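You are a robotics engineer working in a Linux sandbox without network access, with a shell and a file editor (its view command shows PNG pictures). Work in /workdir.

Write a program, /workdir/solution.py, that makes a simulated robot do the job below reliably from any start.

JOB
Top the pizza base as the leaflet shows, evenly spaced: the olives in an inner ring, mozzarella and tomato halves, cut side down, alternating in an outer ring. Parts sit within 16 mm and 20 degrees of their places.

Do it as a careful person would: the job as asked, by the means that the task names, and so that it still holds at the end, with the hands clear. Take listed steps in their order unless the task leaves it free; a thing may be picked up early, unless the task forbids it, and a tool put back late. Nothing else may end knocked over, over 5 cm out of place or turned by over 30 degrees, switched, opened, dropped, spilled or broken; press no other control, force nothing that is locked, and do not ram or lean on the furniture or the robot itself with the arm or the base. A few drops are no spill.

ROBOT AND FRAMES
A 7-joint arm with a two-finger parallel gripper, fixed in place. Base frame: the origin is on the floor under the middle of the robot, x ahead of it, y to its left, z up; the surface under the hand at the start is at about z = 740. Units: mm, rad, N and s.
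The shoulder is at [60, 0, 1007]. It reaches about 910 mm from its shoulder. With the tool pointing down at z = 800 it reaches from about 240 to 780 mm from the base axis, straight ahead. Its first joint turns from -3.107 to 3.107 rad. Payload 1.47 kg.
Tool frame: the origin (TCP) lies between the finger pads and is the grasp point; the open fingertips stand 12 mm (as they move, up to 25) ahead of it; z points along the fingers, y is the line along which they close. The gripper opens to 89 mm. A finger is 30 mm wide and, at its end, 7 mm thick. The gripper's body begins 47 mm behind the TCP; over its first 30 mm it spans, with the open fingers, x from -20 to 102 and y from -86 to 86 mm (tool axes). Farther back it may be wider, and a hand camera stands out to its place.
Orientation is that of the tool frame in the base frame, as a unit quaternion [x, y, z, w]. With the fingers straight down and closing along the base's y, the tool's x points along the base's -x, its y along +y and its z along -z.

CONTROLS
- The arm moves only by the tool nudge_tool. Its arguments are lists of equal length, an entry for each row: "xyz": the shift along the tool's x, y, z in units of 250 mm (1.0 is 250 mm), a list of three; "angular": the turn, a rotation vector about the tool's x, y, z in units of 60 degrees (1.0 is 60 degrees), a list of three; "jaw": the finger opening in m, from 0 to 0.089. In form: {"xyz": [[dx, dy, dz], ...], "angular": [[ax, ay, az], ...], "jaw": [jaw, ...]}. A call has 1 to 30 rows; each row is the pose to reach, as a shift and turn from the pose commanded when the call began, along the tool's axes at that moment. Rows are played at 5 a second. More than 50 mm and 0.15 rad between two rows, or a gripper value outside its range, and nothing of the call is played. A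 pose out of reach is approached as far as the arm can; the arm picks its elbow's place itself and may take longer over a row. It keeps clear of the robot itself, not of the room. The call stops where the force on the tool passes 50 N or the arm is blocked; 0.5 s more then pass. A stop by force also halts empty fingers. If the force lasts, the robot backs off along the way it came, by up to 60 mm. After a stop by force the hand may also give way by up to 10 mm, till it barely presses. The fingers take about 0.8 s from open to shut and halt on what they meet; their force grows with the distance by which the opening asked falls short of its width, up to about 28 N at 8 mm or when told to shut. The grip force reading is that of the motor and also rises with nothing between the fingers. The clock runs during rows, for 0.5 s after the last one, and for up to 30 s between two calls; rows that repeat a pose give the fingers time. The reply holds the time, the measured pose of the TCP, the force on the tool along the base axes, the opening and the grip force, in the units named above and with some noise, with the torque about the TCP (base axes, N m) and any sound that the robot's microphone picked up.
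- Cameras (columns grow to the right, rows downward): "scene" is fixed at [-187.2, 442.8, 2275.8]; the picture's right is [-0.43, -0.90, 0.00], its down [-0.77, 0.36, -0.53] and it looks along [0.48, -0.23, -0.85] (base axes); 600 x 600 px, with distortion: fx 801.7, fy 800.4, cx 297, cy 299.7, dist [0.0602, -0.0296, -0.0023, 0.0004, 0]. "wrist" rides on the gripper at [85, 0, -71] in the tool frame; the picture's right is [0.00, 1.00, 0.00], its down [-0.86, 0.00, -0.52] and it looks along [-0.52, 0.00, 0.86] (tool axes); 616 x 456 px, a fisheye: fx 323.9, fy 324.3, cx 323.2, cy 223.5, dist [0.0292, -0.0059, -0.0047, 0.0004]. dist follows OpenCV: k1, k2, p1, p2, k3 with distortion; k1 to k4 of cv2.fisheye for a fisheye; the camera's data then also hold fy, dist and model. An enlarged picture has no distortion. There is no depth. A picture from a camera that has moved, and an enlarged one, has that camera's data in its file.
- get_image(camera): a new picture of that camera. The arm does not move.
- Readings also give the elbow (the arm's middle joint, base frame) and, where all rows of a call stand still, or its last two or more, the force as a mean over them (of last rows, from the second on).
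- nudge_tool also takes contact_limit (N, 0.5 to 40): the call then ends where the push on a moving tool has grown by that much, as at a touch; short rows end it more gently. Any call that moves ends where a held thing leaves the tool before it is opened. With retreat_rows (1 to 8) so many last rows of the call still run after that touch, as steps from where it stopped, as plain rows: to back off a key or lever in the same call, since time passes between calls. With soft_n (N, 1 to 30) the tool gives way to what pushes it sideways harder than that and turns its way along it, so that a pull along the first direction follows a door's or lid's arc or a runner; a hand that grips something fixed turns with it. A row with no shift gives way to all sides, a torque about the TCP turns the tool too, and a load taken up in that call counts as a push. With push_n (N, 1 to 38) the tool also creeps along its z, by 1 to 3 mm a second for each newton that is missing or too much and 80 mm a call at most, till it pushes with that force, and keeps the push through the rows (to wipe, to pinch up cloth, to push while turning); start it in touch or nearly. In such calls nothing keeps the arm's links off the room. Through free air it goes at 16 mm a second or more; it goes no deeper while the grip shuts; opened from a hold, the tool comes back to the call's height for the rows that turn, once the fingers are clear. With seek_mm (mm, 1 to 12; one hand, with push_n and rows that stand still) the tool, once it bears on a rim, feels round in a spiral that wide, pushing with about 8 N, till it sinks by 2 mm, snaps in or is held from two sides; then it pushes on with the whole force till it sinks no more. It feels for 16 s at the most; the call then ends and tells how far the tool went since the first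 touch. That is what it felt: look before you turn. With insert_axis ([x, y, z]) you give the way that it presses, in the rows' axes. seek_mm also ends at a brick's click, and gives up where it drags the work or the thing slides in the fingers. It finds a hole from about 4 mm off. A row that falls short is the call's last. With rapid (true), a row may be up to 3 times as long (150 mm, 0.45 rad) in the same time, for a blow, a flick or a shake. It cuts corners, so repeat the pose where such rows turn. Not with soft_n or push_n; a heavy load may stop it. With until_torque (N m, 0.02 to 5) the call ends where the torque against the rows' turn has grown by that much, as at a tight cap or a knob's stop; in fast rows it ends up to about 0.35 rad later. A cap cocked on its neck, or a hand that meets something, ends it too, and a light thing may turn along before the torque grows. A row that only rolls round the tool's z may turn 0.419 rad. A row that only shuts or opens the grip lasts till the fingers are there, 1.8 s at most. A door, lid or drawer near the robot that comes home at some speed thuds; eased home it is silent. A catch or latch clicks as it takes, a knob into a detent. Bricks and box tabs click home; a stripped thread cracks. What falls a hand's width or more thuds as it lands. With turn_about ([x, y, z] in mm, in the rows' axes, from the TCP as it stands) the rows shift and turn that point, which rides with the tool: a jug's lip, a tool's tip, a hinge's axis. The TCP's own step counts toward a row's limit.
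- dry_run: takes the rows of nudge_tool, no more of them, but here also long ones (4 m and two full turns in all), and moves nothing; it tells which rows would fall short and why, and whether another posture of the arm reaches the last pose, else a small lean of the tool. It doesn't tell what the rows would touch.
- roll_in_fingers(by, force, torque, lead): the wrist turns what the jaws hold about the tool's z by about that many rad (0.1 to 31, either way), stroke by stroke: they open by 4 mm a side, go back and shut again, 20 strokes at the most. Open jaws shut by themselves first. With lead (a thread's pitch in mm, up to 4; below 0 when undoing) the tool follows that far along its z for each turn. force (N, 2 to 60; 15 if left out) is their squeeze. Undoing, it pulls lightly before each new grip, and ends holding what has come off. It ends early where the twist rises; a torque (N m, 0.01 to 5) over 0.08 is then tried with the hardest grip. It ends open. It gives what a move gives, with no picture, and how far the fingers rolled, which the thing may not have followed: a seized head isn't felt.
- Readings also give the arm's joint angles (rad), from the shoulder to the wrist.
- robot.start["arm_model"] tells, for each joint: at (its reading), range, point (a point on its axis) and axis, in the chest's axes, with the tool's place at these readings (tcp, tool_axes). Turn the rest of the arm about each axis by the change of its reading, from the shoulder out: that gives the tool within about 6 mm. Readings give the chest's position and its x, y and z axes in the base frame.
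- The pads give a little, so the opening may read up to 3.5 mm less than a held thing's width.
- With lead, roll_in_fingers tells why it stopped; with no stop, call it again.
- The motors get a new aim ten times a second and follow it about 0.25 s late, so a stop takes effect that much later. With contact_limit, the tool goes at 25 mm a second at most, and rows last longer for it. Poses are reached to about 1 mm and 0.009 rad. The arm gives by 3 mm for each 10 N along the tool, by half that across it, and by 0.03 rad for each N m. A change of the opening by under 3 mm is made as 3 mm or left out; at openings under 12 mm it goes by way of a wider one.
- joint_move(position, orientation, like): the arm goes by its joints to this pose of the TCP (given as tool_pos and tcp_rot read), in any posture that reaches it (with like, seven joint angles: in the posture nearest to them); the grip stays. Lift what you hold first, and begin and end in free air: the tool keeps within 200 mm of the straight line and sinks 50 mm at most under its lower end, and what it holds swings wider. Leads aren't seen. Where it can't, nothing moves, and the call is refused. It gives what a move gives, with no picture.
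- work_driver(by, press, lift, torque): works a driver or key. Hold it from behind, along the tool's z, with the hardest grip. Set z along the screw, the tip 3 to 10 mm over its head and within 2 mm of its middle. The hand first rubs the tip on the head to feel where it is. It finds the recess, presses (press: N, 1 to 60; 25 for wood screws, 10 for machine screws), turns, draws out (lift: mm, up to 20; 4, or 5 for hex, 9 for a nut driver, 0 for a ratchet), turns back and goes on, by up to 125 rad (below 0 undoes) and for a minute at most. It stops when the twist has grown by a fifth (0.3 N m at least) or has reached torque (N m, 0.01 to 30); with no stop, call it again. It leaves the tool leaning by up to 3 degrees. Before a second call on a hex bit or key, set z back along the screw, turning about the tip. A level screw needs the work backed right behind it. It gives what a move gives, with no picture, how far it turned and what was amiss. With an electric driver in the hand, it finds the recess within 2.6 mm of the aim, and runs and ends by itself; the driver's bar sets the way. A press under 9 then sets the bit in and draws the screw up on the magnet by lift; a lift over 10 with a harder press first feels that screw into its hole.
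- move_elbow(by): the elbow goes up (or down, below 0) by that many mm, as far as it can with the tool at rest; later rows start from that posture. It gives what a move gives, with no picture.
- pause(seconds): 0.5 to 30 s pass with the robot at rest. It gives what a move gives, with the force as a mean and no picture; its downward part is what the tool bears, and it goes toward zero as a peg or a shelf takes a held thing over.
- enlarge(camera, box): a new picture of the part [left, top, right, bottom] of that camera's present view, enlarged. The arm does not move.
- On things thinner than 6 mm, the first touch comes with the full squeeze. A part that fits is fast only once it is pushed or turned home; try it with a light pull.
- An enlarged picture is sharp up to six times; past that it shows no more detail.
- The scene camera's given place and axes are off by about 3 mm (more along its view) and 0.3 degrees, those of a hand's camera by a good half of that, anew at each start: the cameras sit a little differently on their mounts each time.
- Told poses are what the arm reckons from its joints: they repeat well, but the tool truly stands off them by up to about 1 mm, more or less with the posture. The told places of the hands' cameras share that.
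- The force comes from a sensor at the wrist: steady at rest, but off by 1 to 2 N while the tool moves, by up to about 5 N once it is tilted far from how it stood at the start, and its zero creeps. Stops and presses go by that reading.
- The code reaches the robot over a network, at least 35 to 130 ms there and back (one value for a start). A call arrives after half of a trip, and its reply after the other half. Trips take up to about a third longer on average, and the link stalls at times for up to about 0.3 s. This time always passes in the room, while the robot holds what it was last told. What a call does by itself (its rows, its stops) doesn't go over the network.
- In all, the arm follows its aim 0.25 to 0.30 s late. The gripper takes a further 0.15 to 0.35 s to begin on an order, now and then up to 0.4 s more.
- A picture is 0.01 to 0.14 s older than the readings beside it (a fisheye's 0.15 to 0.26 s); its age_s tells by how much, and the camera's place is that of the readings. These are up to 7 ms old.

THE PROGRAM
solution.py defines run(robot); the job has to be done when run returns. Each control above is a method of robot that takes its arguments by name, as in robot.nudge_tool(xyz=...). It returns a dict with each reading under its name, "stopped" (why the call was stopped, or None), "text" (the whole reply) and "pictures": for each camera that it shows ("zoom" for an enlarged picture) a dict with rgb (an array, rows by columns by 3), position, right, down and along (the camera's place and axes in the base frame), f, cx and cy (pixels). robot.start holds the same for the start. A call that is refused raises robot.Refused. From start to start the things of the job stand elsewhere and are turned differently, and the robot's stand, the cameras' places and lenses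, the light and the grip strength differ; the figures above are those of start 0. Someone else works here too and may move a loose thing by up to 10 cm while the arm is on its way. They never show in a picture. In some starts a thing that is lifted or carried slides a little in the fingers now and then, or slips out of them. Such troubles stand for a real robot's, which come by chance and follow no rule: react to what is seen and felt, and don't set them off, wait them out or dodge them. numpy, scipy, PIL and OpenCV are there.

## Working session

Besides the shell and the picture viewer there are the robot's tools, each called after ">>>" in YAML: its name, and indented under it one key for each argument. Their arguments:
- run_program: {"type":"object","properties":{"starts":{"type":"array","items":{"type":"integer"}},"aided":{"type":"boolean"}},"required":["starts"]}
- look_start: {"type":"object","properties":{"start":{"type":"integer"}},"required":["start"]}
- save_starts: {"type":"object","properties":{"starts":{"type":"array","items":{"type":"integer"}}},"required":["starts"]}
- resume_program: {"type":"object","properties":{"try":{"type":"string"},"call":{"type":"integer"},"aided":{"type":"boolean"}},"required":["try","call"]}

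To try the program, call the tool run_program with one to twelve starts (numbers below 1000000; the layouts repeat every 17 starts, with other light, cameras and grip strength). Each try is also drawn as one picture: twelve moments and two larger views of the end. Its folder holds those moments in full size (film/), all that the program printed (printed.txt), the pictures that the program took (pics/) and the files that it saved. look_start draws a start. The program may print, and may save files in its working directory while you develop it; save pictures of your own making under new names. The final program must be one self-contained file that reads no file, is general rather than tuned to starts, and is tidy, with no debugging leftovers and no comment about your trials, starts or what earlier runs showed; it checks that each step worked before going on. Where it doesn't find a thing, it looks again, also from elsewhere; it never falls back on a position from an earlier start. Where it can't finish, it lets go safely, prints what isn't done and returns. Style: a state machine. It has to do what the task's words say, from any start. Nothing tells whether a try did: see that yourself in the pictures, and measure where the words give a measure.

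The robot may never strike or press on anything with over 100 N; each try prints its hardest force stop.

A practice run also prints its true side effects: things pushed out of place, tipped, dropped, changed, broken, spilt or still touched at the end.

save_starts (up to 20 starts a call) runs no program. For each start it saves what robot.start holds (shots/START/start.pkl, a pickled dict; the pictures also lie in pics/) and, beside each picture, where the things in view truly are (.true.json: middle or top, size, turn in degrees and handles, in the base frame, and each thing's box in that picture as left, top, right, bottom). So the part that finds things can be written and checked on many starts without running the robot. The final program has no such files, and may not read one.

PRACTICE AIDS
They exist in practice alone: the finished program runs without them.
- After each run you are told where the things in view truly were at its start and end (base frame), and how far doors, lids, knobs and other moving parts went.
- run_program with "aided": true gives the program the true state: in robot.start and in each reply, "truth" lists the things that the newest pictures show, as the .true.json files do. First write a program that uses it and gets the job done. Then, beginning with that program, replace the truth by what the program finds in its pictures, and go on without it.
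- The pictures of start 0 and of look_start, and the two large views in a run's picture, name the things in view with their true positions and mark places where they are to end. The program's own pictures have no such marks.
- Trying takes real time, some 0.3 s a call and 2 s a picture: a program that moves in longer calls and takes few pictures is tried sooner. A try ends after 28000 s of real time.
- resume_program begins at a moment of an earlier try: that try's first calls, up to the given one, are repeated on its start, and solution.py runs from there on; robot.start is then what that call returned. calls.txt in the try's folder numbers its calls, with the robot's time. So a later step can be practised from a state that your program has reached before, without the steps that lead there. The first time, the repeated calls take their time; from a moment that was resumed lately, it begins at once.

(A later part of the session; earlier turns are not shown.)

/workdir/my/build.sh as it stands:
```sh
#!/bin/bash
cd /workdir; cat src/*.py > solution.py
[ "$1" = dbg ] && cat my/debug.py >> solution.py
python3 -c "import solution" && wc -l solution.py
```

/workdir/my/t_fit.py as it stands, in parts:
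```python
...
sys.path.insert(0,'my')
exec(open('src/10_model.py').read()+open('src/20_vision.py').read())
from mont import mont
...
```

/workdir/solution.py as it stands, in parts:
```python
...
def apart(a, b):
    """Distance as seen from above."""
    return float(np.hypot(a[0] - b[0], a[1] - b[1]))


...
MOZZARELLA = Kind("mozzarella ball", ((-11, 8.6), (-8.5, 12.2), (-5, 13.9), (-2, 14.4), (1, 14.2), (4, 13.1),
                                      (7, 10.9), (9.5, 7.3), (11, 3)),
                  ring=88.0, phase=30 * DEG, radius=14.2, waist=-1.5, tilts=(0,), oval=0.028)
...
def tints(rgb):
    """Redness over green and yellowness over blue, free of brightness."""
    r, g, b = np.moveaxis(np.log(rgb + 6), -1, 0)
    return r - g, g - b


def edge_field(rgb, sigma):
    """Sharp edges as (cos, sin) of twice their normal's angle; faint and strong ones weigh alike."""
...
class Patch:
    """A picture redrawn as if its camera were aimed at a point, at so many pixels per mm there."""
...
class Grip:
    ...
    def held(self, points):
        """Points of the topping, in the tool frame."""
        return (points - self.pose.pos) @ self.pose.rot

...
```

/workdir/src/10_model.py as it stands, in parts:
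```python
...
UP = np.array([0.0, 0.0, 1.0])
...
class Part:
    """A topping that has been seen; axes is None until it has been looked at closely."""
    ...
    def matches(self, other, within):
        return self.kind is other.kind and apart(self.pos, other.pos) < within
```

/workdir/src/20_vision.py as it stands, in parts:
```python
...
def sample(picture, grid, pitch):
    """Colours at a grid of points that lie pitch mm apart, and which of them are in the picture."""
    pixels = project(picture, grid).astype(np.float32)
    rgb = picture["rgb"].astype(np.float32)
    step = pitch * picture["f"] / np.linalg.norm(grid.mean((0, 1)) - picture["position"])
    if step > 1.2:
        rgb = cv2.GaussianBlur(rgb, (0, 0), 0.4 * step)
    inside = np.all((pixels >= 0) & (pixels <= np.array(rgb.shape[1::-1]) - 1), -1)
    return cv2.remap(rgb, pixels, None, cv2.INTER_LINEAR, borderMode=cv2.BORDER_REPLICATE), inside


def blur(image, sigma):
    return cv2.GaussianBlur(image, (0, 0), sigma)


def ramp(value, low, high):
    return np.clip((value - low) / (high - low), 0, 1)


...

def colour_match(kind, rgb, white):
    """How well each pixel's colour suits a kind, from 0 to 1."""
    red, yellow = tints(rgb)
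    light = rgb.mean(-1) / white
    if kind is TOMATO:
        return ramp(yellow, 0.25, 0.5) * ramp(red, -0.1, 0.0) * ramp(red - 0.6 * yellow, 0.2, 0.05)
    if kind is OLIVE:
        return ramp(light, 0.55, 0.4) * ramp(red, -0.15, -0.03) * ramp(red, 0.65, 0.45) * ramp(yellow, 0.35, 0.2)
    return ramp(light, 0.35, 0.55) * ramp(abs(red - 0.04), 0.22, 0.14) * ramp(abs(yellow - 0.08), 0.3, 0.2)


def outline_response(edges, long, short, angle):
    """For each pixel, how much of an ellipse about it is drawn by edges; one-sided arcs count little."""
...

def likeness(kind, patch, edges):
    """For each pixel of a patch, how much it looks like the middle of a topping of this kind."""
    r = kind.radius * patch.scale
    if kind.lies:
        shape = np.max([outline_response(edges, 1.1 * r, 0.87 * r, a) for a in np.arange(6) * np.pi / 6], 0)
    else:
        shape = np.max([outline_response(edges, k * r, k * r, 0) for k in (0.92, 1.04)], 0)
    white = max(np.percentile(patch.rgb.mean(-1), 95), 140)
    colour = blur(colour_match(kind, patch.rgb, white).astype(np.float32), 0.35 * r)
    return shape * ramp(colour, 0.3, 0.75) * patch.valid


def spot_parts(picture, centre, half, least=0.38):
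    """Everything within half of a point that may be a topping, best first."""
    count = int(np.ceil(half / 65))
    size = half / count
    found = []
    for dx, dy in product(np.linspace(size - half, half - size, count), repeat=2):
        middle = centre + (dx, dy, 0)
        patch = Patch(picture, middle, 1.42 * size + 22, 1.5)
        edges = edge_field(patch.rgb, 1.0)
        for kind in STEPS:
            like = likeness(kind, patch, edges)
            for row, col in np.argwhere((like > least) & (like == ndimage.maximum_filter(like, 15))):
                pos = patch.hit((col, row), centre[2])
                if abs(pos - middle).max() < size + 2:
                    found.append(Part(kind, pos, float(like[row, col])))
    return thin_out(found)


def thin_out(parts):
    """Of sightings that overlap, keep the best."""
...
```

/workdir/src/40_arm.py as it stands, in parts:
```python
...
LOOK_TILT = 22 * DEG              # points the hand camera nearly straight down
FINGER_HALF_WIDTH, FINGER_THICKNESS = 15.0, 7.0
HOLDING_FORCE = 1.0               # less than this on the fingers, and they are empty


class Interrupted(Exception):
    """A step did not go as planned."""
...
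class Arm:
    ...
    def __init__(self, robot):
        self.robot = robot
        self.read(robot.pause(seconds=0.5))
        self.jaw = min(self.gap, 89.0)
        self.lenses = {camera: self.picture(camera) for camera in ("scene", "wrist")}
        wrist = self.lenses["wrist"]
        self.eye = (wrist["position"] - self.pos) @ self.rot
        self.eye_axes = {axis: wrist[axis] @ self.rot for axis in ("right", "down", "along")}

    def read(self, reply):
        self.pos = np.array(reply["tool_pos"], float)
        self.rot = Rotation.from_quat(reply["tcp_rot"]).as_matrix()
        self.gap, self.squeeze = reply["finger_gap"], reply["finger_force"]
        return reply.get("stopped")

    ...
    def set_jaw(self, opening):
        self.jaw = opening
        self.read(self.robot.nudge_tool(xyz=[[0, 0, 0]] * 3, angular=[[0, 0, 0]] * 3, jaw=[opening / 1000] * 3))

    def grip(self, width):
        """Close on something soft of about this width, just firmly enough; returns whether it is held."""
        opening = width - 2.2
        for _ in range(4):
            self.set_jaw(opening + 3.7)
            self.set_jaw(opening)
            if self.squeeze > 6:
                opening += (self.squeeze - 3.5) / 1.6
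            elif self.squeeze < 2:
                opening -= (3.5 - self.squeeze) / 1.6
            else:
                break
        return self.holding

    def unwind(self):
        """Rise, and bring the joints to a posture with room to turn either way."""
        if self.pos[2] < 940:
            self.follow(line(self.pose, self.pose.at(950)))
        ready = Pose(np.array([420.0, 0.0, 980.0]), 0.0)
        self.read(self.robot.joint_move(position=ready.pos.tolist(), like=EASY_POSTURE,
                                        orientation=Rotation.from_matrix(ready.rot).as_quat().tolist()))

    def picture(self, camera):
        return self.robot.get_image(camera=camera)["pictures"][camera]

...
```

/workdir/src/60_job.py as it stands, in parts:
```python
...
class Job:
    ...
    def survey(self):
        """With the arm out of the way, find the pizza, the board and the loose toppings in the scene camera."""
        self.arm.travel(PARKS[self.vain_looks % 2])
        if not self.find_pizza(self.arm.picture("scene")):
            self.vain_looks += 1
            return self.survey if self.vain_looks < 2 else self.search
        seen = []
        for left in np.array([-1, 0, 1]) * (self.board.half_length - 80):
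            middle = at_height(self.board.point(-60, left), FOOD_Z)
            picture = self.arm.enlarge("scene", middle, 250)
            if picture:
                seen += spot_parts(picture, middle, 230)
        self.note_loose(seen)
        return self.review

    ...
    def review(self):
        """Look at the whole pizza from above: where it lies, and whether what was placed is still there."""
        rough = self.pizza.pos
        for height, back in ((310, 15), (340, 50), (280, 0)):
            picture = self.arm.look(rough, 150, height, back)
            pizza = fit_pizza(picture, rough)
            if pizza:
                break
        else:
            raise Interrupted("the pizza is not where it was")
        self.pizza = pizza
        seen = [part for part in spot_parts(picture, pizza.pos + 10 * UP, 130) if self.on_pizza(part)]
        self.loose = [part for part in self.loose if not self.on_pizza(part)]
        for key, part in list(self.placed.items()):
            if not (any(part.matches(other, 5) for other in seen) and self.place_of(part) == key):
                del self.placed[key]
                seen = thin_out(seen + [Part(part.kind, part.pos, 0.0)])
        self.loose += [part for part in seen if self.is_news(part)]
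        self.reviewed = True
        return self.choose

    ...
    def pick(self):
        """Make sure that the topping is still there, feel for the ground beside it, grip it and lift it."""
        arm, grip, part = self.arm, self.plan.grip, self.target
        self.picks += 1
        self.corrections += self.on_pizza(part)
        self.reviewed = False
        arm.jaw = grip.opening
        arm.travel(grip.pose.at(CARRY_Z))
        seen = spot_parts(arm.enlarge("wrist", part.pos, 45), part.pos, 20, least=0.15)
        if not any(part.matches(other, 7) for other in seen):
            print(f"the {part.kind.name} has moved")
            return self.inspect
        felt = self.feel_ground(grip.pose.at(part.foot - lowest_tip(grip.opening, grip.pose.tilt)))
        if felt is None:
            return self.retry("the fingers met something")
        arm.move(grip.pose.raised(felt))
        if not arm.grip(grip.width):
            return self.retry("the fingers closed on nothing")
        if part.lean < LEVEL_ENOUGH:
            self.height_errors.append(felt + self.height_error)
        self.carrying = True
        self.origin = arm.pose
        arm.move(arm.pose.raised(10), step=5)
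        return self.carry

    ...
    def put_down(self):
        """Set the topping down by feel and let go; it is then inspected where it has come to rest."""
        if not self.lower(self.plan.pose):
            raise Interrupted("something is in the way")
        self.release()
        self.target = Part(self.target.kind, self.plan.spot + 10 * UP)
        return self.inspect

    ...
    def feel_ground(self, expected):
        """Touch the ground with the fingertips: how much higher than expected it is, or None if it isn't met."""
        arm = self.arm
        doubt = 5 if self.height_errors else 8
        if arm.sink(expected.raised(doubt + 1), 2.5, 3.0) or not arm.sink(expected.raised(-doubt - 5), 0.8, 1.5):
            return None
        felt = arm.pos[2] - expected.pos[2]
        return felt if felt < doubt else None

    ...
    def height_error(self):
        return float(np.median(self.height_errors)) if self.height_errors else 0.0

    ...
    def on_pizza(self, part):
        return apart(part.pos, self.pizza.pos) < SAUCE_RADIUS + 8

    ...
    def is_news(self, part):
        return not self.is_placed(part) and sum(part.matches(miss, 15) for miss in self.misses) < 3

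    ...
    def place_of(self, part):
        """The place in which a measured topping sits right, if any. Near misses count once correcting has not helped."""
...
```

View /workdir/runs/010_start3/film.png

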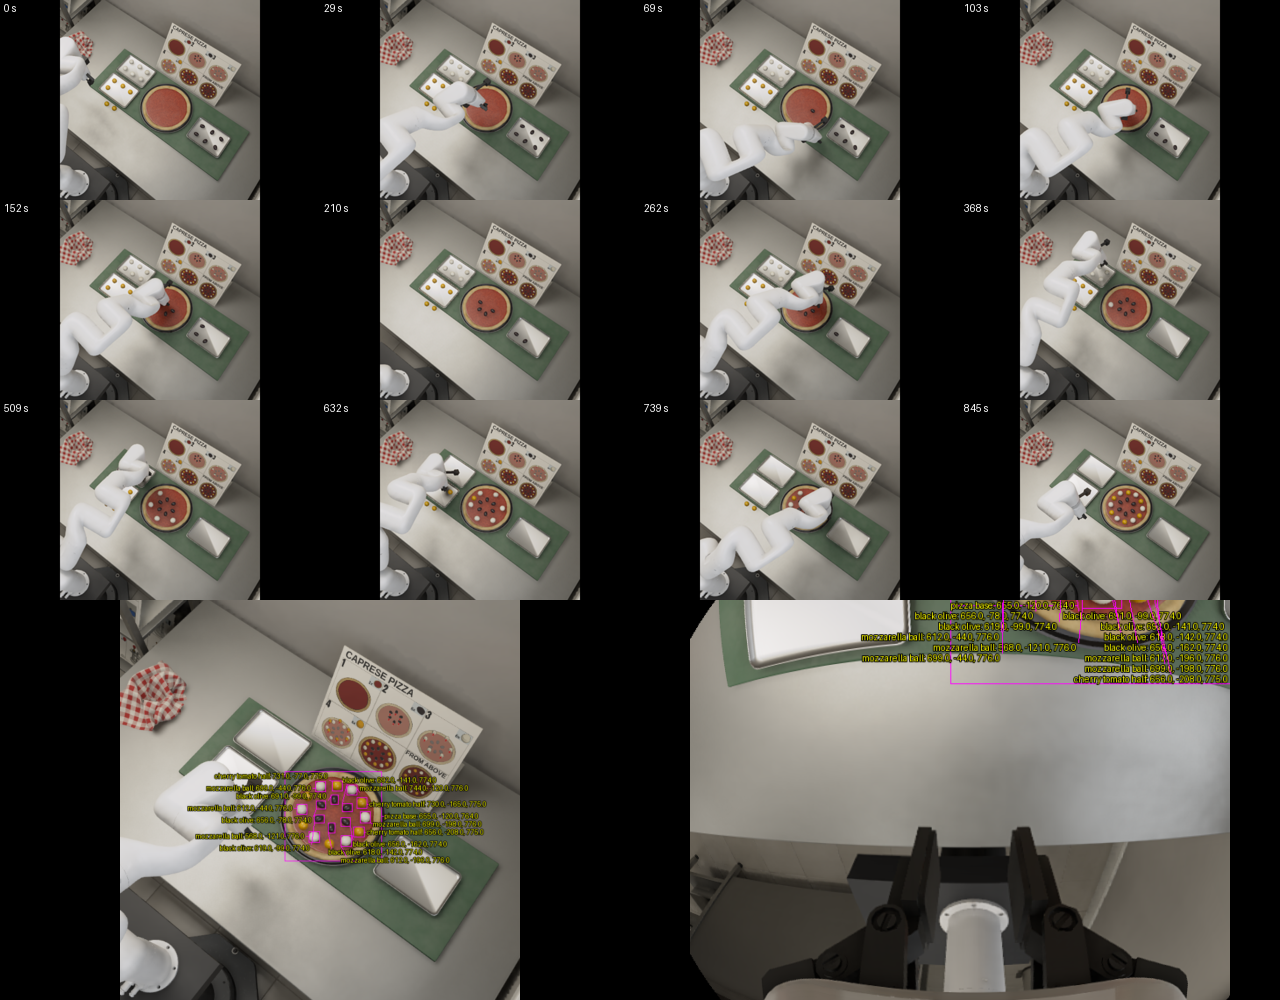

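```bash
cd /workdir; head -75 runs/010_start3/printed.txt | cut -c1-200; echo ......; grep -v '^      #' runs/010_start3/printed.txt | grep -E 'plan|fit|errs|moved|:|pizza' | tail -n +14 | cut -c1-170 | grep -v '^\[' | sed 's/ q \[.*//' ; du -sh runs/010_start3
```

```text
[survey] #4 t=5 real=5 
    pizza (array([ 660., -120.,  765.]), 0) placed 0 loose [('o', 632, -341, 92), ('t', 610, 215, 83), ('o', 631, -460, 82), ('t', 474, 155, 82), ('t', 553, 217, 81), ('t', 613, 154, 81), ('o', 628, -
[review] #9 t=8 real=33 
    pizza (array([ 653.9, -120.1,  765. ]), -90) placed 0 loose [('o', 632, -341, 92), ('t', 610, 215, 83), ('o', 631, -460, 82), ('t', 474, 155, 82), ('t', 553, 217, 81), ('t', 613, 154, 81), ('o', 6
[inspect] #11 t=29 real=41 olive [ 689. -460.  768.]
    fit olive [ 683.3 -457.8  768.2] sc 0.86 lean 1 yaw -116 foot 758.7 err [-0.7  1.2  1.2] tilt 0 yaw -115.0
[pick] #18 t=38 real=50 
    plan 21.1 grip 16.2 psi -26 tilt 18 w 25.1 m 5 held [-4.  -0.5 21.3] stretch 624 -> [ 654. -162.  765.] psi 0 tilt 18 z 796.0
      #21 t=43.8 rows 15 lim 3.0 z=796.2 F=[0.0, 0.0, 0.0] jaw 35.1 gap 34.9 sq 0.1 
      #22 t=47.7 rows 22 lim 1.5 z=785.2 F=[0.1, -0.1, 0.3] jaw 35.1 gap 34.9 sq 0.1 stopped in row 17: the force on the tool changed by as much as was asked; the commanded pose now lies on the r
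      #24 t=50.4 rows 3 lim None z=787.8 F=[0.1, 0.1, -0.1] jaw 26.6 gap 26.9 sq 0.2 
      #25 t=52.0 rows 3 lim None z=787.9 F=[0.3, -0.1, 0.2] jaw 22.9 gap 24.3 sq 3.5 
    errs [-2.1] sq 3.5 q [-0.574, 1.082, -0.14, 0.974, 0.248, 0.784, -0.325]
[carry] #26 t=53 real=65 
    errs [-2.1] sq 3.3 q [-0.288, 0.466, 0.007, 1.925, 0.195, 0.456, -0.442]
[put_down] #28 t=57 real=70 
      #29 t=59.3 rows 10 lim 3.0 z=805.1 F=[0.3, 0.1, -0.1] jaw 22.9 gap 24.3 sq 3.5 
      #30 t=63.0 rows 21 lim 1.5 z=794.7 F=[0.2, 0.3, 0.3] jaw 22.9 gap 24.3 sq 3.6 stopped in row 16: the force on the tool changed by as much as was asked; the commanded pose now lies on the r
      #31 t=64.6 rows 3 lim None z=794.7 F=[0.3, 0.1, 0.0] jaw 30.1 gap 30.1 sq 0.0 
[inspect] #32 t=66 real=81 olive [ 654. -162.  775.]
    fit olive [ 654.3 -162.7  776.6] sc 0.82 lean 0 yaw -90 foot 767.1 err [-1.7 -0.7  2.6] tilt 0 yaw -90.0
[inspect] #38 t=72 real=88 olive [ 692. -402.  768.]
    fit olive [ 686.2 -400.6  769.5] sc 0.83 lean 0 yaw 180 foot 760.0 err [-0.8  1.4  2.5] tilt 0 yaw 178.0
[pick] #45 t=79 real=96 
    plan 11.3 grip 6.0 psi 0 tilt 18 w 19.0 m 5 held [-7.5  0.  20.3] stretch 607 -> [ 618. -141.  765.] psi 30 tilt 18 z 796.1
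      #48 t=86.0 rows 16 lim 3.0 z=793.0 F=[0.5, 0.1, 0.1] jaw 29.0 gap 30.1 sq 0.0 
      #49 t=88.8 rows 21 lim 1.5 z=785.9 F=[0.3, 0.1, 0.3] jaw 29.0 gap 30.1 sq 0.1 stopped in row 11: the force on the tool changed by as much as was asked; the commanded pose now lies on the r
      #51 t=91.8 rows 3 lim None z=787.3 F=[0.6, 0.1, -0.2] jaw 20.5 gap 19.8 sq 0.1 
      #52 t=93.0 rows 3 lim None z=787.3 F=[0.7, 0.1, 0.0] jaw 16.8 gap 17.9 sq 6.6 
      #53 t=94.7 rows 3 lim None z=787.3 F=[0.7, 0.0, -0.4] jaw 22.4 gap 22.7 sq 0.2 
      #54 t=95.9 rows 3 lim None z=787.3 F=[0.4, 0.0, -0.3] jaw 18.7 gap 18.9 sq 0.3 
      #55 t=97.1 rows 3 lim None z=787.3 F=[0.6, 0.0, -0.2] jaw 20.4 gap 18.9 sq 0.2 
      #56 t=98.7 rows 3 lim None z=787.3 F=[0.7, 0.0, -0.2] jaw 16.7 gap 17.9 sq 5.7 
    errs [-3.1] sq 5.6 q [-0.648, 0.99, 0.065, 1.121, 0.176, 0.78, -0.731]
[carry] #57 t=100 real=120 
    errs [-3.1] sq 5.5 q [-0.588, 0.415, 0.305, 2.005, 0.23, 0.538, -1.023]
[put_down] #59 t=103 real=124 
      #60 t=105.8 rows 10 lim 3.0 z=804.9 F=[0.3, -0.1, 0.0] jaw 16.7 gap 17.9 sq 5.2 
      #61 t=109.6 rows 20 lim 1.5 z=794.6 F=[0.1, 0.0, 0.1] jaw 16.7 gap 17.9 sq 5.1 stopped in row 16: the force on the tool changed by as much as was asked; the commanded pose now lies on the r
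      #62 t=111.2 rows 3 lim None z=794.6 F=[0.4, -0.1, 0.1] jaw 24.0 gap 23.7 sq 0.1 
[inspect] #63 t=113 real=135 olive [ 618. -141.  775.]
    fit olive [ 617.1 -141.6  776.4] sc 0.84 lean 1 yaw -149 foot 766.9 err [-0.9  0.4  2.4] tilt 0 yaw -150.0
[inspect] #69 t=119 real=143 olive [ 632. -460.  768.]
    fit olive [ 625.5 -458.5  770. ] sc 0.83 lean 1 yaw 43 foot 760.4 err [-1.5  0.5  3. ] tilt 0 yaw 44.0
[pick] #76 t=127 real=152 
    plan 16.1 grip 12.1 psi -47 tilt 9 w 25.2 m 5 held [-4.   0.5 19.7] stretch 616 -> [654. -78. 765.] psi 0 tilt 9 z 794.6
      #79 t=133.9 rows 17 lim 3.0 z=791.4 F=[0.6, -0.2, -0.1] jaw 35.2 gap 34.9 sq 0.0 
      #80 t=136.8 rows 21 lim 1.5 z=784.0 F=[0.3, 0.3, 0.0] jaw 35.2 gap 34.9 sq 0.1 stopped in row 12: the force on the tool changed by as much as was asked; the commanded pose now lies on the r
      #82 t=139.5 rows 3 lim None z=785.9 F=[0.5, 0.0, -0.2] jaw 26.7 gap 26.9 sq 0.1 
      #83 t=140.7 rows 3 lim None z=785.9 F=[0.5, 0.0, -0.1] jaw 23.0 gap 24.3 sq 3.7 
    errs [-3.7] sq 3.8 q [-0.576, 1.019, -0.178, 1.038, 0.157, 0.941, 0.075]
[carry] #84 t=142 real=165 
    errs [-3.7] sq 3.7 q [-0.173, 0.483, 0.044, 1.843, 0.003, 0.656, -0.143]
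[put_down] #86 t=146 real=171 
      #87 t=148.6 rows 10 lim 3.0 z=803.5 F=[0.7, 0.1, -0.3] jaw 23.0 gap 24.3 sq 4.0 
      #88 t=152.2 rows 20 lim 1.5 z=793.0 F=[0.4, 0.2, -0.2] jaw 23.0 gap 24.3 sq 4.0 stopped in row 15: the force on the tool changed by as much as was asked; the commanded pose now lies on the r
      #89 t=153.8 rows 3 lim None z=793.0 F=[0.5, -0.1, -0.2] jaw 30.2 gap 30.1 sq 0.1 
[inspect] #90 t=155 real=181 olive [654. -78. 775.]
    fit olive [654.3 -77.8 776.2] sc 0.85 lean 0 yaw 90 foot 766.7 err [-1.7  0.2  2.2] tilt 0 yaw 91.0
[inspect] #96 t=161 real=188 olive [ 689. -342.  768.]
    fit olive [ 682.3 -340.7  769.9] sc 0.86 lean 1 yaw 111 foot 760.3 err [-0.7  0.3  2.9] tilt 0 yaw 111.0
[pick] #103 t=168 real=197 
    plan 6.5 grip 2.0 psi -69 tilt 9 w 18.9 m 5 held [-3.5 -0.  19.9] stretch 606 -> [618. -99. 765.] psi -30 tilt 9 z 794.8
      #106 t=175.6 rows 17 lim 3.0 z=791.0 F=[0.4, 0.1, 0.0] jaw 28.9 gap 30.1 sq 0.1 
      #107 t=178.3 rows 21 lim 1.5 z=784.4 F=[0.3, 0.3, 0.3] jaw 28.9 gap 30.1 sq 0.0 stopped in row 11: the force on the tool changed by as much as was asked; the commanded pose now lies on the r
      #109 t=181.0 rows 3 lim None z=786.2 F=[0.5, 0.3, -0.3] jaw 20.4 gap 19.8 sq 0.1 
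      #110 t=182.2 rows 3 lim None z=786.3 F=[0.6, 0.2, -0.2] jaw 16.7 gap 17.9 sq 5.5 
    errs [-3.6] sq 6.4 q [-0.295, 0.979, -0.3, 1.127, 0.18, 0.948, 0.649]
[carry] #111 t=184 real=210 
    errs [-3.6] sq 5.9 q [0.002, 0.403, -0.173, 1.974, 0.016, 0.627, 0.365]
[put_down] #113 t=187 real=214 
      #114 t=189.1 rows 10 lim 3.0 z=804.6 F=[0.5, 0.0, 0.0] jaw 16.7 gap 15.7 sq 0.0 stopped in row 10: the held thing left the tool; the commanded pose is now the measured one
put_down: something is in the way
[recover] #114 t=189 real=217 
      #115 t=190.8 rows 3 lim None z=804.5 F=[0.6, 0.1, 0.0] jaw 23.9 gap 23.7 sq 0.3 
......
    plan 16.1 grip 12.1 psi -47 tilt 9 w 25.2 m 5 held [-4.   0.5 19.7] stretch 616 -> [654. -78. 765.] psi 0 tilt 9 z 794.6
    errs [-3.7] sq 3.8
    errs [-3.7] sq 3.7
    fit olive [654.3 -77.8 776.2] sc 0.85 lean 0 yaw 90 foot 766.7 err [-1.7  0.2  2.2] tilt 0 yaw 91.0
    fit olive [ 682.3 -340.7  769.9] sc 0.86 lean 1 yaw 111 foot 760.3 err [-0.7  0.3  2.9] tilt 0 yaw 111.0
    plan 6.5 grip 2.0 psi -69 tilt 9 w 18.9 m 5 held [-3.5 -0.  19.9] stretch 606 -> [618. -99. 765.] psi -30 tilt 9 z 794.8
    errs [-3.6] sq 6.4
    errs [-3.6] sq 5.9
put_down: something is in the way
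    pizza (array([ 660., -120.,  765.]), 0) placed 3 loose [('o', 632, -340, 92), ('t', 474, 155, 83), ('t', 610, 215, 83), ('t', 553, 217, 80), ('t', 613, 154, 80), ('o'
    pizza (array([ 654.2, -120. ,  765. ]), -90) placed 3 loose [('o', 632, -340, 92), ('t', 474, 155, 83), ('t', 610, 215, 83), ('t', 553, 217, 80), ('t', 613, 154, 80),
    fit olive [618.2 -98.6 776.4] sc 0.82 lean 2 yaw 151 foot 766.8 err [-0.8  0.4  2.4] tilt 0 yaw 150.0
    fit olive [ 621.8 -397.7  769.4] sc 0.84 lean 1 yaw -24 foot 759.9 err [-1.2  0.3  2.4] tilt 0 yaw -23.0
    plan 3.5 grip 0.2 psi -24 tilt 0 w 18.9 m 5 held [-0.5  0.  19. ] stretch 613 -> [ 691. -141.  765.] psi -30 tilt 0 z 793.5
    errs [-3.] sq 3.9
    errs [-3.] sq 3.5
    fit olive [ 690.3 -141.8  776.3] sc 0.81 lean 3 yaw -29 foot 766.6 err [-1.7 -0.8  2.3] tilt 0 yaw -30.0
    fit olive [ 625.9 -339.1  769. ] sc 0.85 lean 0 yaw -90 foot 759.5 err [-1.1 -0.1  2. ] tilt 0 yaw -90.0
    plan 4.5 grip 0.4 psi -90 tilt 0 w 19.0 m 5 held [-0.5 -0.  19. ] stretch 584 -> [691. -99. 765.] psi 30 tilt 0 z 793.5
    errs [-2.8] sq 4.3
    errs [-2.8] sq 4.4
    fit olive [689.7 -98.7 775.5] sc 0.79 lean 1 yaw 31 foot 765.9 err [-1.3  0.3  1.5] tilt 0 yaw 30.0
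    pizza (array([ 654.1, -120.6,  765. ]), -90) placed 6 loose [('t', 474, 155, 83), ('t', 610, 215, 83), ('t', 553, 217, 80), ('t', 613, 154, 80), ('t', 609, 97, 78), (
    fit mozzarella ball [760.  217.9 771.7] sc 0.80 lean 0 yaw 111 foot 760.7 err [-1.  -1.1  2.7] tilt 0 yaw 111.0
    plan 9.1 grip 2.9 psi 15 tilt 9 w 28.3 m 5 held [-3.8  0.  18.1] stretch 620 -> [610. -44. 765.] psi 24 tilt 9 z 794.5
    errs [-4.] sq 5.2
    errs [-4.] sq 5.7
    fit mozzarella ball [610.8 -44.  779. ] sc 0.84 lean 0 yaw 126 foot 768.0 err [-1.2  0.   3. ] tilt 0 yaw 120.0
    fit mozzarella ball [763.4 158.  772.3] sc 0.75 lean 0 yaw -6 foot 761.3 err [-1.6  0.   3.3] tilt 0 yaw 178.0
    plan 6.0 grip 1.9 psi 0 tilt 9 w 29.5 m 5 held [-3.8  0.  18.1] stretch 609 -> [ 566. -121.  765.] psi 6 tilt 9 z 794.5
    errs [-4.7] sq 3.8
    errs [-4.7] sq 3.4
    fit mozzarella ball [ 567.3 -120.7  778.8] sc 0.85 lean 0 yaw -3 foot 767.8 err [-0.7  0.3  2.8] tilt 0 yaw -176.0
    fit mozzarella ball [760.2  99.5 771.9] sc 0.75 lean 0 yaw 60 foot 760.9 err [-0.8 -1.5  2.9] tilt 0 yaw -115.0
    plan 7.1 grip 3.1 psi 0 tilt 0 w 28.1 m 5 held [ 8.   0.  17.2] stretch 624 -> [698. -44. 765.] psi 0 tilt 0 z 793.2
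    errs [-4.1] sq 6.8
    errs [-4.1] sq 6.9
    fit mozzarella ball [697.5 -43.7 778.8] sc 0.81 lean 0 yaw 64 foot 767.8 err [-1.5  0.3  2.8] tilt 0 yaw -115.0
    fit mozzarella ball [704.  219.  771.8] sc 0.75 lean 0 yaw 96 foot 760.8 err [-1.  -1.   2.8] tilt 0 yaw -90.0
    plan 4.8 grip 1.5 psi 75 tilt 0 w 28.9 m 5 held [-4.   0.  17.1] stretch 607 -> [ 610. -197.  765.] psi 39 tilt 0 z 793.1
    errs [-4.] sq 5.0
    errs [-4.] sq 5.2
    fit mozzarella ball [ 610.4 -195.8  778.9] sc 0.82 lean 0 yaw 53 foot 767.9 err [-1.6  0.2  2.9] tilt 0 yaw -126.0
    fit mozzarella ball [703.5 100.8 772.2] sc 0.75 lean 0 yaw 39 foot 761.2 err [-1.5 -0.2  3.2] tilt 0 yaw 44.0
    plan 3.8 grip 0.6 psi 30 tilt 0 w 29.2 m 5 held [ 0.   0.  17.1] stretch 576 -> [ 742. -121.  765.] psi -9 tilt 0 z 793.1
    errs [-4.3] sq 3.5
    errs [-4.3] sq 3.6
    fit mozzarella ball [ 742.3 -120.2  778.8] sc 0.85 lean 0 yaw 3 foot 767.8 err [-1.7 -0.2  2.8] tilt 0 yaw 5.0
    fit mozzarella ball [699.9 161.1 771.6] sc 0.79 lean 0 yaw 154 foot 760.6 err [-1.1 -0.9  2.6] tilt 0 yaw -23.0
    plan 3.3 grip 0.1 psi -15 tilt 0 w 29.6 m 5 held [ 0.   0.  17.1] stretch 584 -> [ 698. -197.  765.] psi -49 tilt 0 z 793.1
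    errs [-4.] sq 2.6
    errs [-4.] sq 2.3
    fit mozzarella ball [ 698.5 -196.3  779.7] sc 0.86 lean 0 yaw 126 foot 768.7 err [-1.5  0.7  3.7] tilt 0 yaw -57.0
    pizza (array([ 653.5, -121.1,  765. ]), -90) placed 12 loose [('t', 474, 155, 83), ('t', 610, 215, 83), ('t', 553, 217, 80), ('t', 613, 154, 80), ('t', 609, 97, 78), 
    fit tomato half [604.3 218.4 768.2] sc 0.87 lean 7 yaw 1 foot 756.7 
    plan 4.3 grip 1.1 psi 4 tilt 0 w 26.4 m 5 held [-0.  -0.3 16.3] stretch 511 -> [654. -33. 765.] psi 0 tilt 0 z 792.8
    errs [0.1] sq 4.1
    errs [0.1] sq 3.5
    fit tomato half [653.3 -33.  776. ] sc 0.85 lean 3 yaw 0 foot 765.4 
    fit tomato half [607.6 157.5 768. ] sc 0.84 lean 8 yaw -0 foot 756.4 
    plan 4.1 grip 0.7 psi -30 tilt 0 w 26.2 m 5 held [ 0.3  0.1 16.3] stretch 494 -> [ 577. -165.  765.] psi -60 tilt 0 z 792.9
    errs [0.4] sq 3.0
    errs [0.4] sq 3.1
    fit tomato half [ 577.3 -164.4  775.8] sc 0.81 lean 4 yaw -2 foot 765.0 
    fit tomato half [604.  100.  768.3] sc 0.82 lean 9 yaw 0 foot 756.5 
    plan 4.5 grip 0.7 psi 90 tilt 0 w 26.2 m 5 held [ 0.4 -0.  16.3] stretch 478 -> [577. -77. 765.] psi 60 tilt 0 z 793.1
    errs [0.4] sq 6.5
    errs [0.4] sq 6.2
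    fit tomato half [576.8 -75.3 775.8] sc 0.87 lean 0 yaw 0 foot 765.8 
    fit tomato half [548.  219.3 768.9] sc 0.88 lean 3 yaw 0 foot 758.3 err [-1.  -0.7  0.9] tilt 0 yaw -90.0
    plan 4.1 grip 0.5 psi 0 tilt 0 w 26.2 m 5 held [ 0.1  0.  16.9] stretch 459 -> [ 654. -209.  765.] psi 0 tilt 0 z 792.6
    errs [-1.2] sq 3.5
    errs [-1.2] sq 3.8
    fit tomato half [ 654.8 -207.8  774.9] sc 0.86 lean 3 yaw 0 foot 764.2 err [-1.2  0.2 -0.1] tilt 0 yaw -89.0
    fit tomato half [472.  166.1 749.3] sc 0.85 lean 3 yaw -2 foot 738.6 err [-1.   0.1 -0.7] tilt 0 yaw 122.0
    plan 4.9 grip 1.1 psi 2 tilt 0 w 26.3 m 5 held [-0.  -0.1 16.9] stretch 368 -> [730. -77. 765.] psi -60 tilt 0 z 792.5
    errs [0.6] sq 3.5
    errs [0.6] sq 3.6
    fit tomato half [729.7 -77.3 776.3] sc 0.83 lean 3 yaw 0 foot 765.7 err [-1.3 -0.3  1.3] tilt 0 yaw 60.0
    fit tomato half [477.  114.2 749.9] sc 0.84 lean 5 yaw -1 foot 738.8 err [-1.   0.2 -0.1] tilt 0 yaw 64.0
    plan 6.4 grip 1.9 psi -1 tilt 0 w 26.4 m 5 held [ 3.9 -0.2 16.5] stretch 353 -> [ 730. -165.  765.] psi -30 tilt 0 z 792.5
    errs [0.5] sq 3.8
    errs [0.5] sq 4.2
    fit tomato half [ 729.5 -165.   775.8] sc 0.86 lean 3 yaw 0 foot 765.2 err [-0.5  0.   0.8] tilt 0 yaw 36.0
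    pizza (array([ 653.8, -120.3,  765. ]), -90) placed 18 loose []
The pizza is topped.
63M	runs/010_start3
```

```bash
cd /workdir; awk '/^\[pick\]/{p=1} /^\[carry\]/{p=0} p&&/plan/{printf "\n%s %s: ", $9,$10} p&&/lim None/{match($0,/jaw.*/); printf "%s| ", substr($0,RSTART+4,24)}' runs/010_start3/printed.txt; echo; sed -n 1,30p runs/010_start3/calls.txt | cut -c1-150; grep -A3 -E 'recover' runs/010_start3/printed.txt | cut -c1-120; df -h /workdir | tail -1
```

```text
w 25.1: 26.6 gap 26.9 sq 0.2 | 22.9 gap 24.3 sq 3.5 | 
w 19.0: 20.5 gap 19.8 sq 0.1 | 16.8 gap 17.9 sq 6.6 | 22.4 gap 22.7 sq 0.2 | 18.7 gap 18.9 sq 0.3 | 20.4 gap 18.9 sq 0.2 | 16.7 gap 17.9 sq 5.7 | 
w 25.2: 26.7 gap 26.9 sq 0.1 | 23.0 gap 24.3 sq 3.7 | 
w 18.9: 20.4 gap 19.8 sq 0.1 | 16.7 gap 17.9 sq 5.5 | 
w 18.9: 20.4 gap 20.5 sq 0.1 | 16.7 gap 18.2 sq 3.9 | 
w 19.0: 20.5 gap 20.8 sq 0.1 | 16.8 gap 17.9 sq 3.9 | 
w 28.3: 29.8 gap 30.1 sq 0.0 | 26.1 gap 28.2 sq 5.9 | 
w 29.5: 31.0 gap 31.4 sq 0.1 | 27.3 gap 28.2 sq 1.5 | 29.7 gap 30.7 sq 0.1 | 26.0 gap 27.5 sq 4.0 | 
w 28.1: 29.6 gap 28.8 sq 0.0 | 25.9 gap 27.5 sq 6.0 | 
w 28.9: 30.4 gap 30.7 sq 0.0 | 26.7 gap 28.5 sq 4.5 | 
w 29.2: 30.7 gap 30.7 sq 0.1 | 27.0 gap 28.5 sq 3.2 | 
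w 29.6: 31.1 gap 30.7 sq 0.0 | 27.4 gap 28.5 sq 2.4 | 
w 26.4: 27.9 gap 28.2 sq 0.0 | 24.2 gap 25.6 sq 3.2 | 
w 26.2: 27.7 gap 27.2 sq 0.1 | 24.0 gap 25.6 sq 5.9 | 
w 26.2: 27.7 gap 27.5 sq 0.1 | 24.0 gap 25.6 sq 5.9 | 
w 26.2: 27.7 gap 28.2 sq 0.1 | 24.0 gap 25.9 sq 7.5 | 30.2 gap 30.4 sq 0.3 | 26.5 gap 27.2 sq 1.7 | 29.1 gap 30.1 sq 0.0 | 25.4 gap 26.2 sq 3.9 | 
w 26.3: 27.8 gap 28.2 sq 0.0 | 24.1 gap 25.9 sq 7.4 | 30.2 gap 30.1 sq 0.0 | 26.5 gap 26.9 sq 1.4 | 28.9 gap 29.4 sq 0.2 | 25.2 gap 26.2 sq 3.5 | 
w 26.4: 27.9 gap 28.2 sq 0.0 | 24.2 gap 25.9 sq 3.8 | 
1 1.1 s pause
2 1.1 s get_image
3 1.2 s get_image
4 4.9 s joint_move
5 7.9 s nudge_tool
6 7.9 s get_image
7 8.1 s enlarge
8 13.4 s enlarge
9 19.3 s enlarge
10 28.8 s nudge_tool
11 28.8 s enlarge
12 33.3 s nudge_tool
13 33.4 s enlarge
14 35.5 s nudge_tool
15 35.6 s enlarge
16 37.6 s nudge_tool
17 37.7 s enlarge
18 38.2 s dry_run
19 40.0 s nudge_tool
20 40.1 s enlarge
21 43.8 s nudge_tool
22 47.7 s nudge_tool
23 48.8 s nudge_tool
24 50.4 s nudge_tool
25 52.0 s nudge_tool
26 53.4 s nudge_tool
27 56.6 s nudge_tool
28 56.7 s get_image
29 59.3 s nudge_tool
30 63.0 s nudge_tool
[recover] #114 t=189 real=217 
      #115 t=190.8 rows 3 lim None z=804.5 F=[0.6, 0.1, 0.0] jaw 23.9 gap 23.7 sq 0.3 
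[survey] #118 t=195 real=220 
    pizza (array([ 660., -120.,  765.]), 0) placed 3 loose [('o', 632, -340, 92), ('t', 474, 155, 83), ('t', 610, 215, 8
/dev/vda        252G  1.8G   80G   3% /
```

```bash
cd /workdir; python3 - <<'E'
s=open('src/20_vision.py').read()
old=s[s.index("def likeness"):s.index("def spot_parts")]
new='''def likeness(kind, patch, edges):
    """For each pixel of a patch, how much it looks like the middle of a topping of this kind."""
    r = kind.radius * patch.scale
    white = max(np.percentile(patch.rgb.mean(-1), 95), 140)
    colour = ramp(blur(colour_match(kind, patch.rgb, white).astype(np.float32), 0.35 * r), 0.3, 0.75) * patch.valid
    if colour.max() < 0.2:
        return 0 * colour
    if kind.lies:
        outlines = [(1.1 * r, 0.87 * r, angle) for angle in np.arange(6) * np.pi / 6]
    else:
        outlines = [(k * r, k * r, 0) for k in (0.92, 1.04)]
    return colour * np.max([outline_response(edges, *outline) for outline in outlines], 0)


'''
s=s.replace(old,new)
s=s.replace("""    count = int(np.ceil(half / 65))
""","""    count = int(np.ceil(half / (0.3 * np.linalg.norm(centre - picture["position"]))))
""")
s=s.replace("""    rgb = picture["rgb"].astype(np.float32)
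    step = pitch * picture["f"] / np.linalg.norm(grid.mean((0, 1)) - picture["position"])""","""    rgb = picture["rgb"].astype(np.float32)
    step = pitch * picture["f"] / np.linalg.norm(grid.mean((0, 1)) - picture["position"])""")
open('src/20_vision.py','w').write(s)

s=open('src/40_arm.py').read()
old=s[s.index("    def grip(self"):s.index("    def unwind")]
new='''    def grip(self, width):
        """Close on something soft of about this width, just firmly enough; returns whether it is held."""
        opening = width - 1.2
        for _ in range(6):
            self.set_jaw(max(opening, self.jaw if self.jaw < width else 0) + 3.2)     # smaller changes are not made
            self.set_jaw(opening)
            if self.squeeze > 6:
                opening += 1.0
            elif self.squeeze < 2:
                opening -= 0.6 if self.holding else 1.0
            else:
                break
        return self.holding

'''
s=s.replace(old,new)
open('src/40_arm.py','w').write(s)

s=open('src/60_job.py').read()
s=s.replace("doubt = 5 if self.height_errors else 8","doubt = 6 if self.height_errors else 8")
s=s.replace("np.median(self.height_errors))","np.median(self.height_errors[-3:]))")
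s=s.replace('''            raise Interrupted("something is in the way")''','''            raise Interrupted("something is in the way" if self.arm.holding else f"the {self.target.kind.name} slipped out")''')
open('src/60_job.py','w').write(s)
E
my/build.sh dbg; cat > my/t_time.py <<'E'
import sys,time,pickle; sys.path.insert(0,'.')
from solution import *
T,log=pickle.load(open('runs/007_start0/log.pkl','rb'))
for tag,t,p in log:
    if tag=='tile':
        ray=np.array([(308-p['cx'])/p['f'],(308-p['cy'])/p['f'],1])@np.array([p['right'],p['down'],p['along']])
        c=p['position']+ray*(766-p['position'][2])/ray[2]
        t0=time.process_time(); F=spot_parts(p,c,230); print(time.process_time()-t0,[(f.kind.name[0],int(f.score*100)) for f in F])
    if tag=='top':
        t0=time.process_time(); F=spot_parts(p,np.array(t['centre']),65); print(time.process_time()-t0,[(f.kind.name[0],int(f.score*100)) for f in F])
E
python3 my/t_time.py
```

```text
1228 solution.py
2.3775782899999998 [('o', 85), ('o', 78), ('o', 77), ('o', 74), ('o', 73), ('o', 73)]
2.366727969 [('o', 76), ('o', 73), ('t', 64)]
2.363385299 [('t', 69), ('m', 67), ('t', 67), ('t', 66), ('t', 66), ('t', 65), ('m', 65), ('m', 60), ('m', 59), ('m', 59), ('m', 57), ('t', 53)]
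0.3698577700000003 [('o', 56)]
0.38096882000000054 [('o', 42)]
0.35495593999999997 [('o', 40)]
0.15616308000000068 [('m', 56)]
0.15604914000000036 [('m', 54)]
0.15664272000000068 [('m', 53)]
0.21371523000000003 [('t', 60)]
0.240111670000001 [('t', 42)]
0.2257226800000005 [('t', 67)]
```

```bash
cd /workdir; ls runs/010_start3/pics | head -20; cat runs/010_start3/pics/$(ls runs/010_start3/pics | grep zoom.json | tail -1); ls runs/010_start3/pics | tail -8; ls runs/010_start3
```

```text
000_scene.json
000_scene.png
000_wrist.json
000_wrist.png
002_scene.json
002_scene.png
003_wrist.json
003_wrist.png
007_scene.json
007_scene.png
008_zoom.json
008_zoom.png
009_zoom.json
009_zoom.png
011_zoom.json
011_zoom.png
015_zoom.json
015_zoom.png
017_zoom.json
017_zoom.png
{"position": [639.8, -120.0, 1074.9], "right": [-0.1816, -0.9834, -0.0042], "down": [-0.9706, 0.1785, 0.1617], "along": [-0.1582, 0.0334, -0.9868], "f": 490.3, "cx": 308.3, "cy": 452.8, "age_s": 0.198}573_zoom.json
573_zoom.png
575_zoom.json
575_zoom.png
577_zoom.json
577_zoom.png
579_zoom.json
579_zoom.png
calls.txt
film
film.png
pics
printed.txt
solution.py
```

```bash
cd /workdir; cat > my/load.py <<'E'
import json,glob,cv2,numpy as np,os
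def load(f):
    p=json.load(open(f[:-4]+'.json')); p={k:(np.array(v) if isinstance(v,list) else v) for k,v in p.items()}
    p['rgb']=cv2.imread(f)[...,::-1].copy(); p['file']=f; return p
def pics(run,kind='zoom'): return [load(f) for f in sorted(glob.glob(f'runs/{run}/pics/*_{kind}.png'),key=lambda f:int(os.path.basename(f).split('_')[0]))]
def centre(p,z=768):
    h,w=p['rgb'].shape[:2]
    ray=np.array([(w/2-p['cx'])/p['f'],(h/2-p['cy'])/p['f'],1])@np.array([p['right'],p['down'],p['along']])
    return p['position']+ray*(z-p['position'][2])/ray[2]
E
cat > my/t_sig.py <<'E'
import sys,time,pickle; sys.path.insert(0,'.'); sys.path.insert(0,'my')
import solution as S; from solution import *; from load import *
P=pics('010_start3')
rev=P[-1]; tops=[p for p in P if 900<p['position'][2]<930 and p['f']<900 and apart(centre(p),p['position'])<25]
print(len(tops))
T,log=pickle.load(open('runs/007_start0/log.pkl','rb'))
tile=[l[2] for l in log if l[0]=='tile']
ef=S.edge_field
for sg in (1.0,1.3,1.6):
    S.edge_field=lambda rgb,s: ef(rgb,sg)
    f=lambda F:' '.join('%s%d'%(f.kind.name[0],f.score*100) for f in F)
    print(sg,'rev',f(spot_parts(rev,np.array([654,-120,775.]),130,0.2)[:24]))
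    for p in tile[::2]: print('  tile',f(spot_parts(p,centre(p),230,0.2)[:16]))
    print('  top',' | '.join(f(spot_parts(p,np.append(p['position'][:2],768),65,0.2)[:6]) for p in tops[::3]))
E
python3 my/t_sig.py
```

```text
36
1.0 rev t84 t82 t82 t78 t78 o78 o77 t77 m73 m73 m72 m71 o68 o66 o63 m56 o55 m49 o20
  tile o86 o78 o77 o75 o73 o72 o31 o29 o21 o21
  tile t69 m68 t67 t66 t66 t65 m65 m60 m60 m59 m57 t53 m20
  top o61 o61 o60 | o65 o46 | o73 o67 o21 | o57 o48 | m75 m45 o22 m20 | o65 o60 m41 o28 t25 | m77 m45 m20 | o44 m41 | t84 t79 t29 | m75 o68 t64 m33 | t85 | m70 t61 o37 o22 t21 m20
1.3 rev t92 t88 o87 t86 m83 t83 m81 m81 m80 o79 t78 t75 o73 o72 o69 o62 m57 m45
  tile o91 o84 o80 o78 o77 o76 o35 o32 o25 o22 m22
  tile m72 m70 m69 t69 m68 t67 t67 m66 t64 t64 m60 t54 m24 m22 m20 m20
  top o73 o61 o55 o20 | o68 o53 | o80 o72 o20 | o60 o56 | m85 m37 | o68 o60 m49 t30 o29 o20 | m87 m40 m20 | m47 o46 o23 t21 | t92 t85 t22 o21 | m86 o74 t72 m28 | t93 | m79 t68 o39 t23 o20
1.6 rev t98 o92 m91 t88 m87 m87 m87 t80 t80 o77 o76 t75 t74 o71 o71 o66 m54 m34 o20
  tile o98 o91 o80 o79 o78 o74 o39 o33 o28 m24 o20 o20
  tile m81 m76 m73 m71 t68 t67 t67 m66 t63 m62 t60 t52 m29 m23 m22 m21
  top o77 o62 o61 o21 | o68 o59 o23 | o88 o78 o23 | o86 o62 o58 | m88 m31 o20 | o68 o63 m58 t31 o25 | m89 m34 m20 | m55 o46 o26 t25 | t96 t91 o24 | m93 o79 t71 m24 | t100 | m85 t71 o37 t25
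```

View /workdir/runs/010_start3/pics/579_zoom.png

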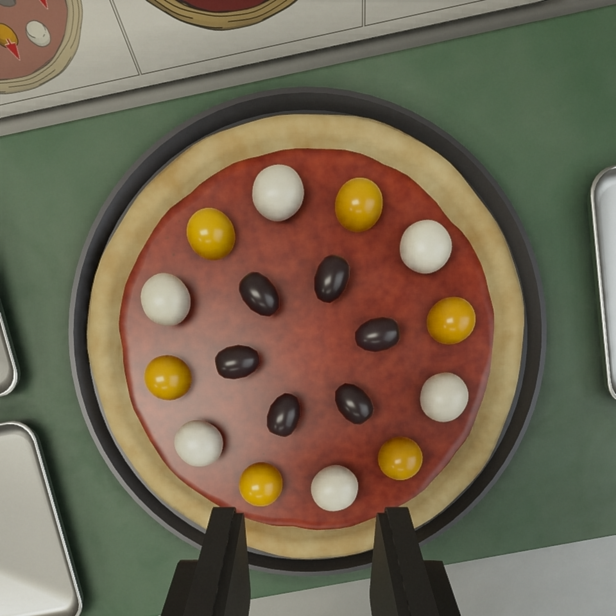

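```bash
cd /workdir; cat > my/t_sig2.py <<'E'
import sys,time,pickle; sys.path.insert(0,'.'); sys.path.insert(0,'my')
import solution as S; from solution import *; from load import *
rev=load('runs/010_start3/pics/579_zoom.png')
ims=[]
for f in spot_parts(rev,np.array([654,-120,775.]),130,0.2):
    if f.kind is not MOZZARELLA: continue
    p=Patch(rev,f.pos,30,1.5); e=edge_field(p.rgb,1.2); r=14.2*1.5
    print(f.pos.round(),round(f.score,2),[round(float(outline_response(e,k*r,k*r,0).max()),2) for k in (0.86,0.92,0.98,1.04,1.1)], blur(colour_match(f.kind,p.rgb,190).astype(np.float32),0.35*r)[45,45], np.round(tints(p.rgb[45,45]),2))
E
python3 my/t_sig2.py
```

```text
[ 698. -198.  775.] 0.74 [0.41, 0.65, 0.8, 0.78, 0.66] 0.9839739 [0.01 0.07]
[ 743. -120.  775.] 0.73 [0.4, 0.63, 0.78, 0.76, 0.63] 0.9835825 [0.01 0.08]
[ 567. -122.  775.] 0.73 [0.39, 0.62, 0.78, 0.77, 0.66] 0.98332554 [0.02 0.09]
[ 611. -197.  775.] 0.72 [0.38, 0.62, 0.77, 0.76, 0.65] 0.98456484 [0.02 0.09]
[698. -44. 775.] 0.56 [0.38, 0.55, 0.63, 0.62, 0.55] 0.9850954 [0.01 0.1 ]
[610. -45. 775.] 0.49 [0.41, 0.54, 0.56, 0.52, 0.46] 0.99002033 [0.01 0.07]
```

```bash
cd /workdir; python3 - <<'E'
s=open('src/20_vision.py').read()
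s=s.replace("edge_field(patch.rgb, 1.0)","edge_field(patch.rgb, 1.2)")
s=s.replace("def spot_parts(picture, centre, half, least=0.38):","def spot_parts(picture, centre, half, least=CLEAR_SIGHTING):")
s=s.replace("""def colour_match(kind""","""CLEAR_SIGHTING = 0.4              # likeness that suggests a topping where none is known
FAINT_SIGHTING = 0.18             # likeness that confirms one where it is expected


def colour_match(kind""")
open('src/20_vision.py','w').write(s)
s=open('src/60_job.py').read()
s=s.replace("""        rough = self.pizza.pos
""","""        rough = self.pizza.pos
        self.arm.jaw = WIDE_OPEN
""")
s=s.replace("""spot_parts(picture, pizza.pos + 10 * UP, 130) if self.on_pizza(part)]
        self.loose = [part for part in self.loose if not self.on_pizza(part)]
        for key, part in list(self.placed.items()):
            if not (any(part.matches(other, 5) for other in seen) and self.place_of(part) == key):
                del self.placed[key]
                seen = thin_out(seen + [Part(part.kind, part.pos, 0.0)])
        self.loose += [part for part in seen if self.is_news(part)]
""","""spot_parts(picture, pizza.pos + 10 * UP, 130, FAINT_SIGHTING) if self.on_pizza(part)]
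        strays = [part for part in seen if part.score > CLEAR_SIGHTING]
        for key, part in list(self.placed.items()):
            if not (any(part.matches(other, 5) for other in seen) and self.place_of(part) == key):
                del self.placed[key]
                strays.append(Part(part.kind, part.pos, 0.0))
        self.loose = [part for part in self.loose if not self.on_pizza(part)]
        self.loose += [part for part in thin_out(strays) if self.is_news(part)]
""")
s=s.replace("least=0.15)","FAINT_SIGHTING)")
s=s.replace("""        self.vain_looks += 1
        if not self.pizza:""","""        self.vain_looks += 1
        self.arm.jaw = WIDE_OPEN
        if not self.pizza:""")
open('src/60_job.py','w').write(s)
s=open('src/40_arm.py').read()
s=s.replace("FINGER_HALF_WIDTH, FINGER_THICKNESS = 15.0, 7.0\n","FINGER_HALF_WIDTH, FINGER_THICKNESS = 15.0, 7.0\nWIDE_OPEN = 88.0                  # keeps the fingers out of the hand camera's view\n")
s=s.replace("self.jaw = min(self.gap, 89.0)","self.jaw = WIDE_OPEN")
open('src/40_arm.py','w').write(s)
E
my/build.sh dbg
```

```text
1236 solution.py
```

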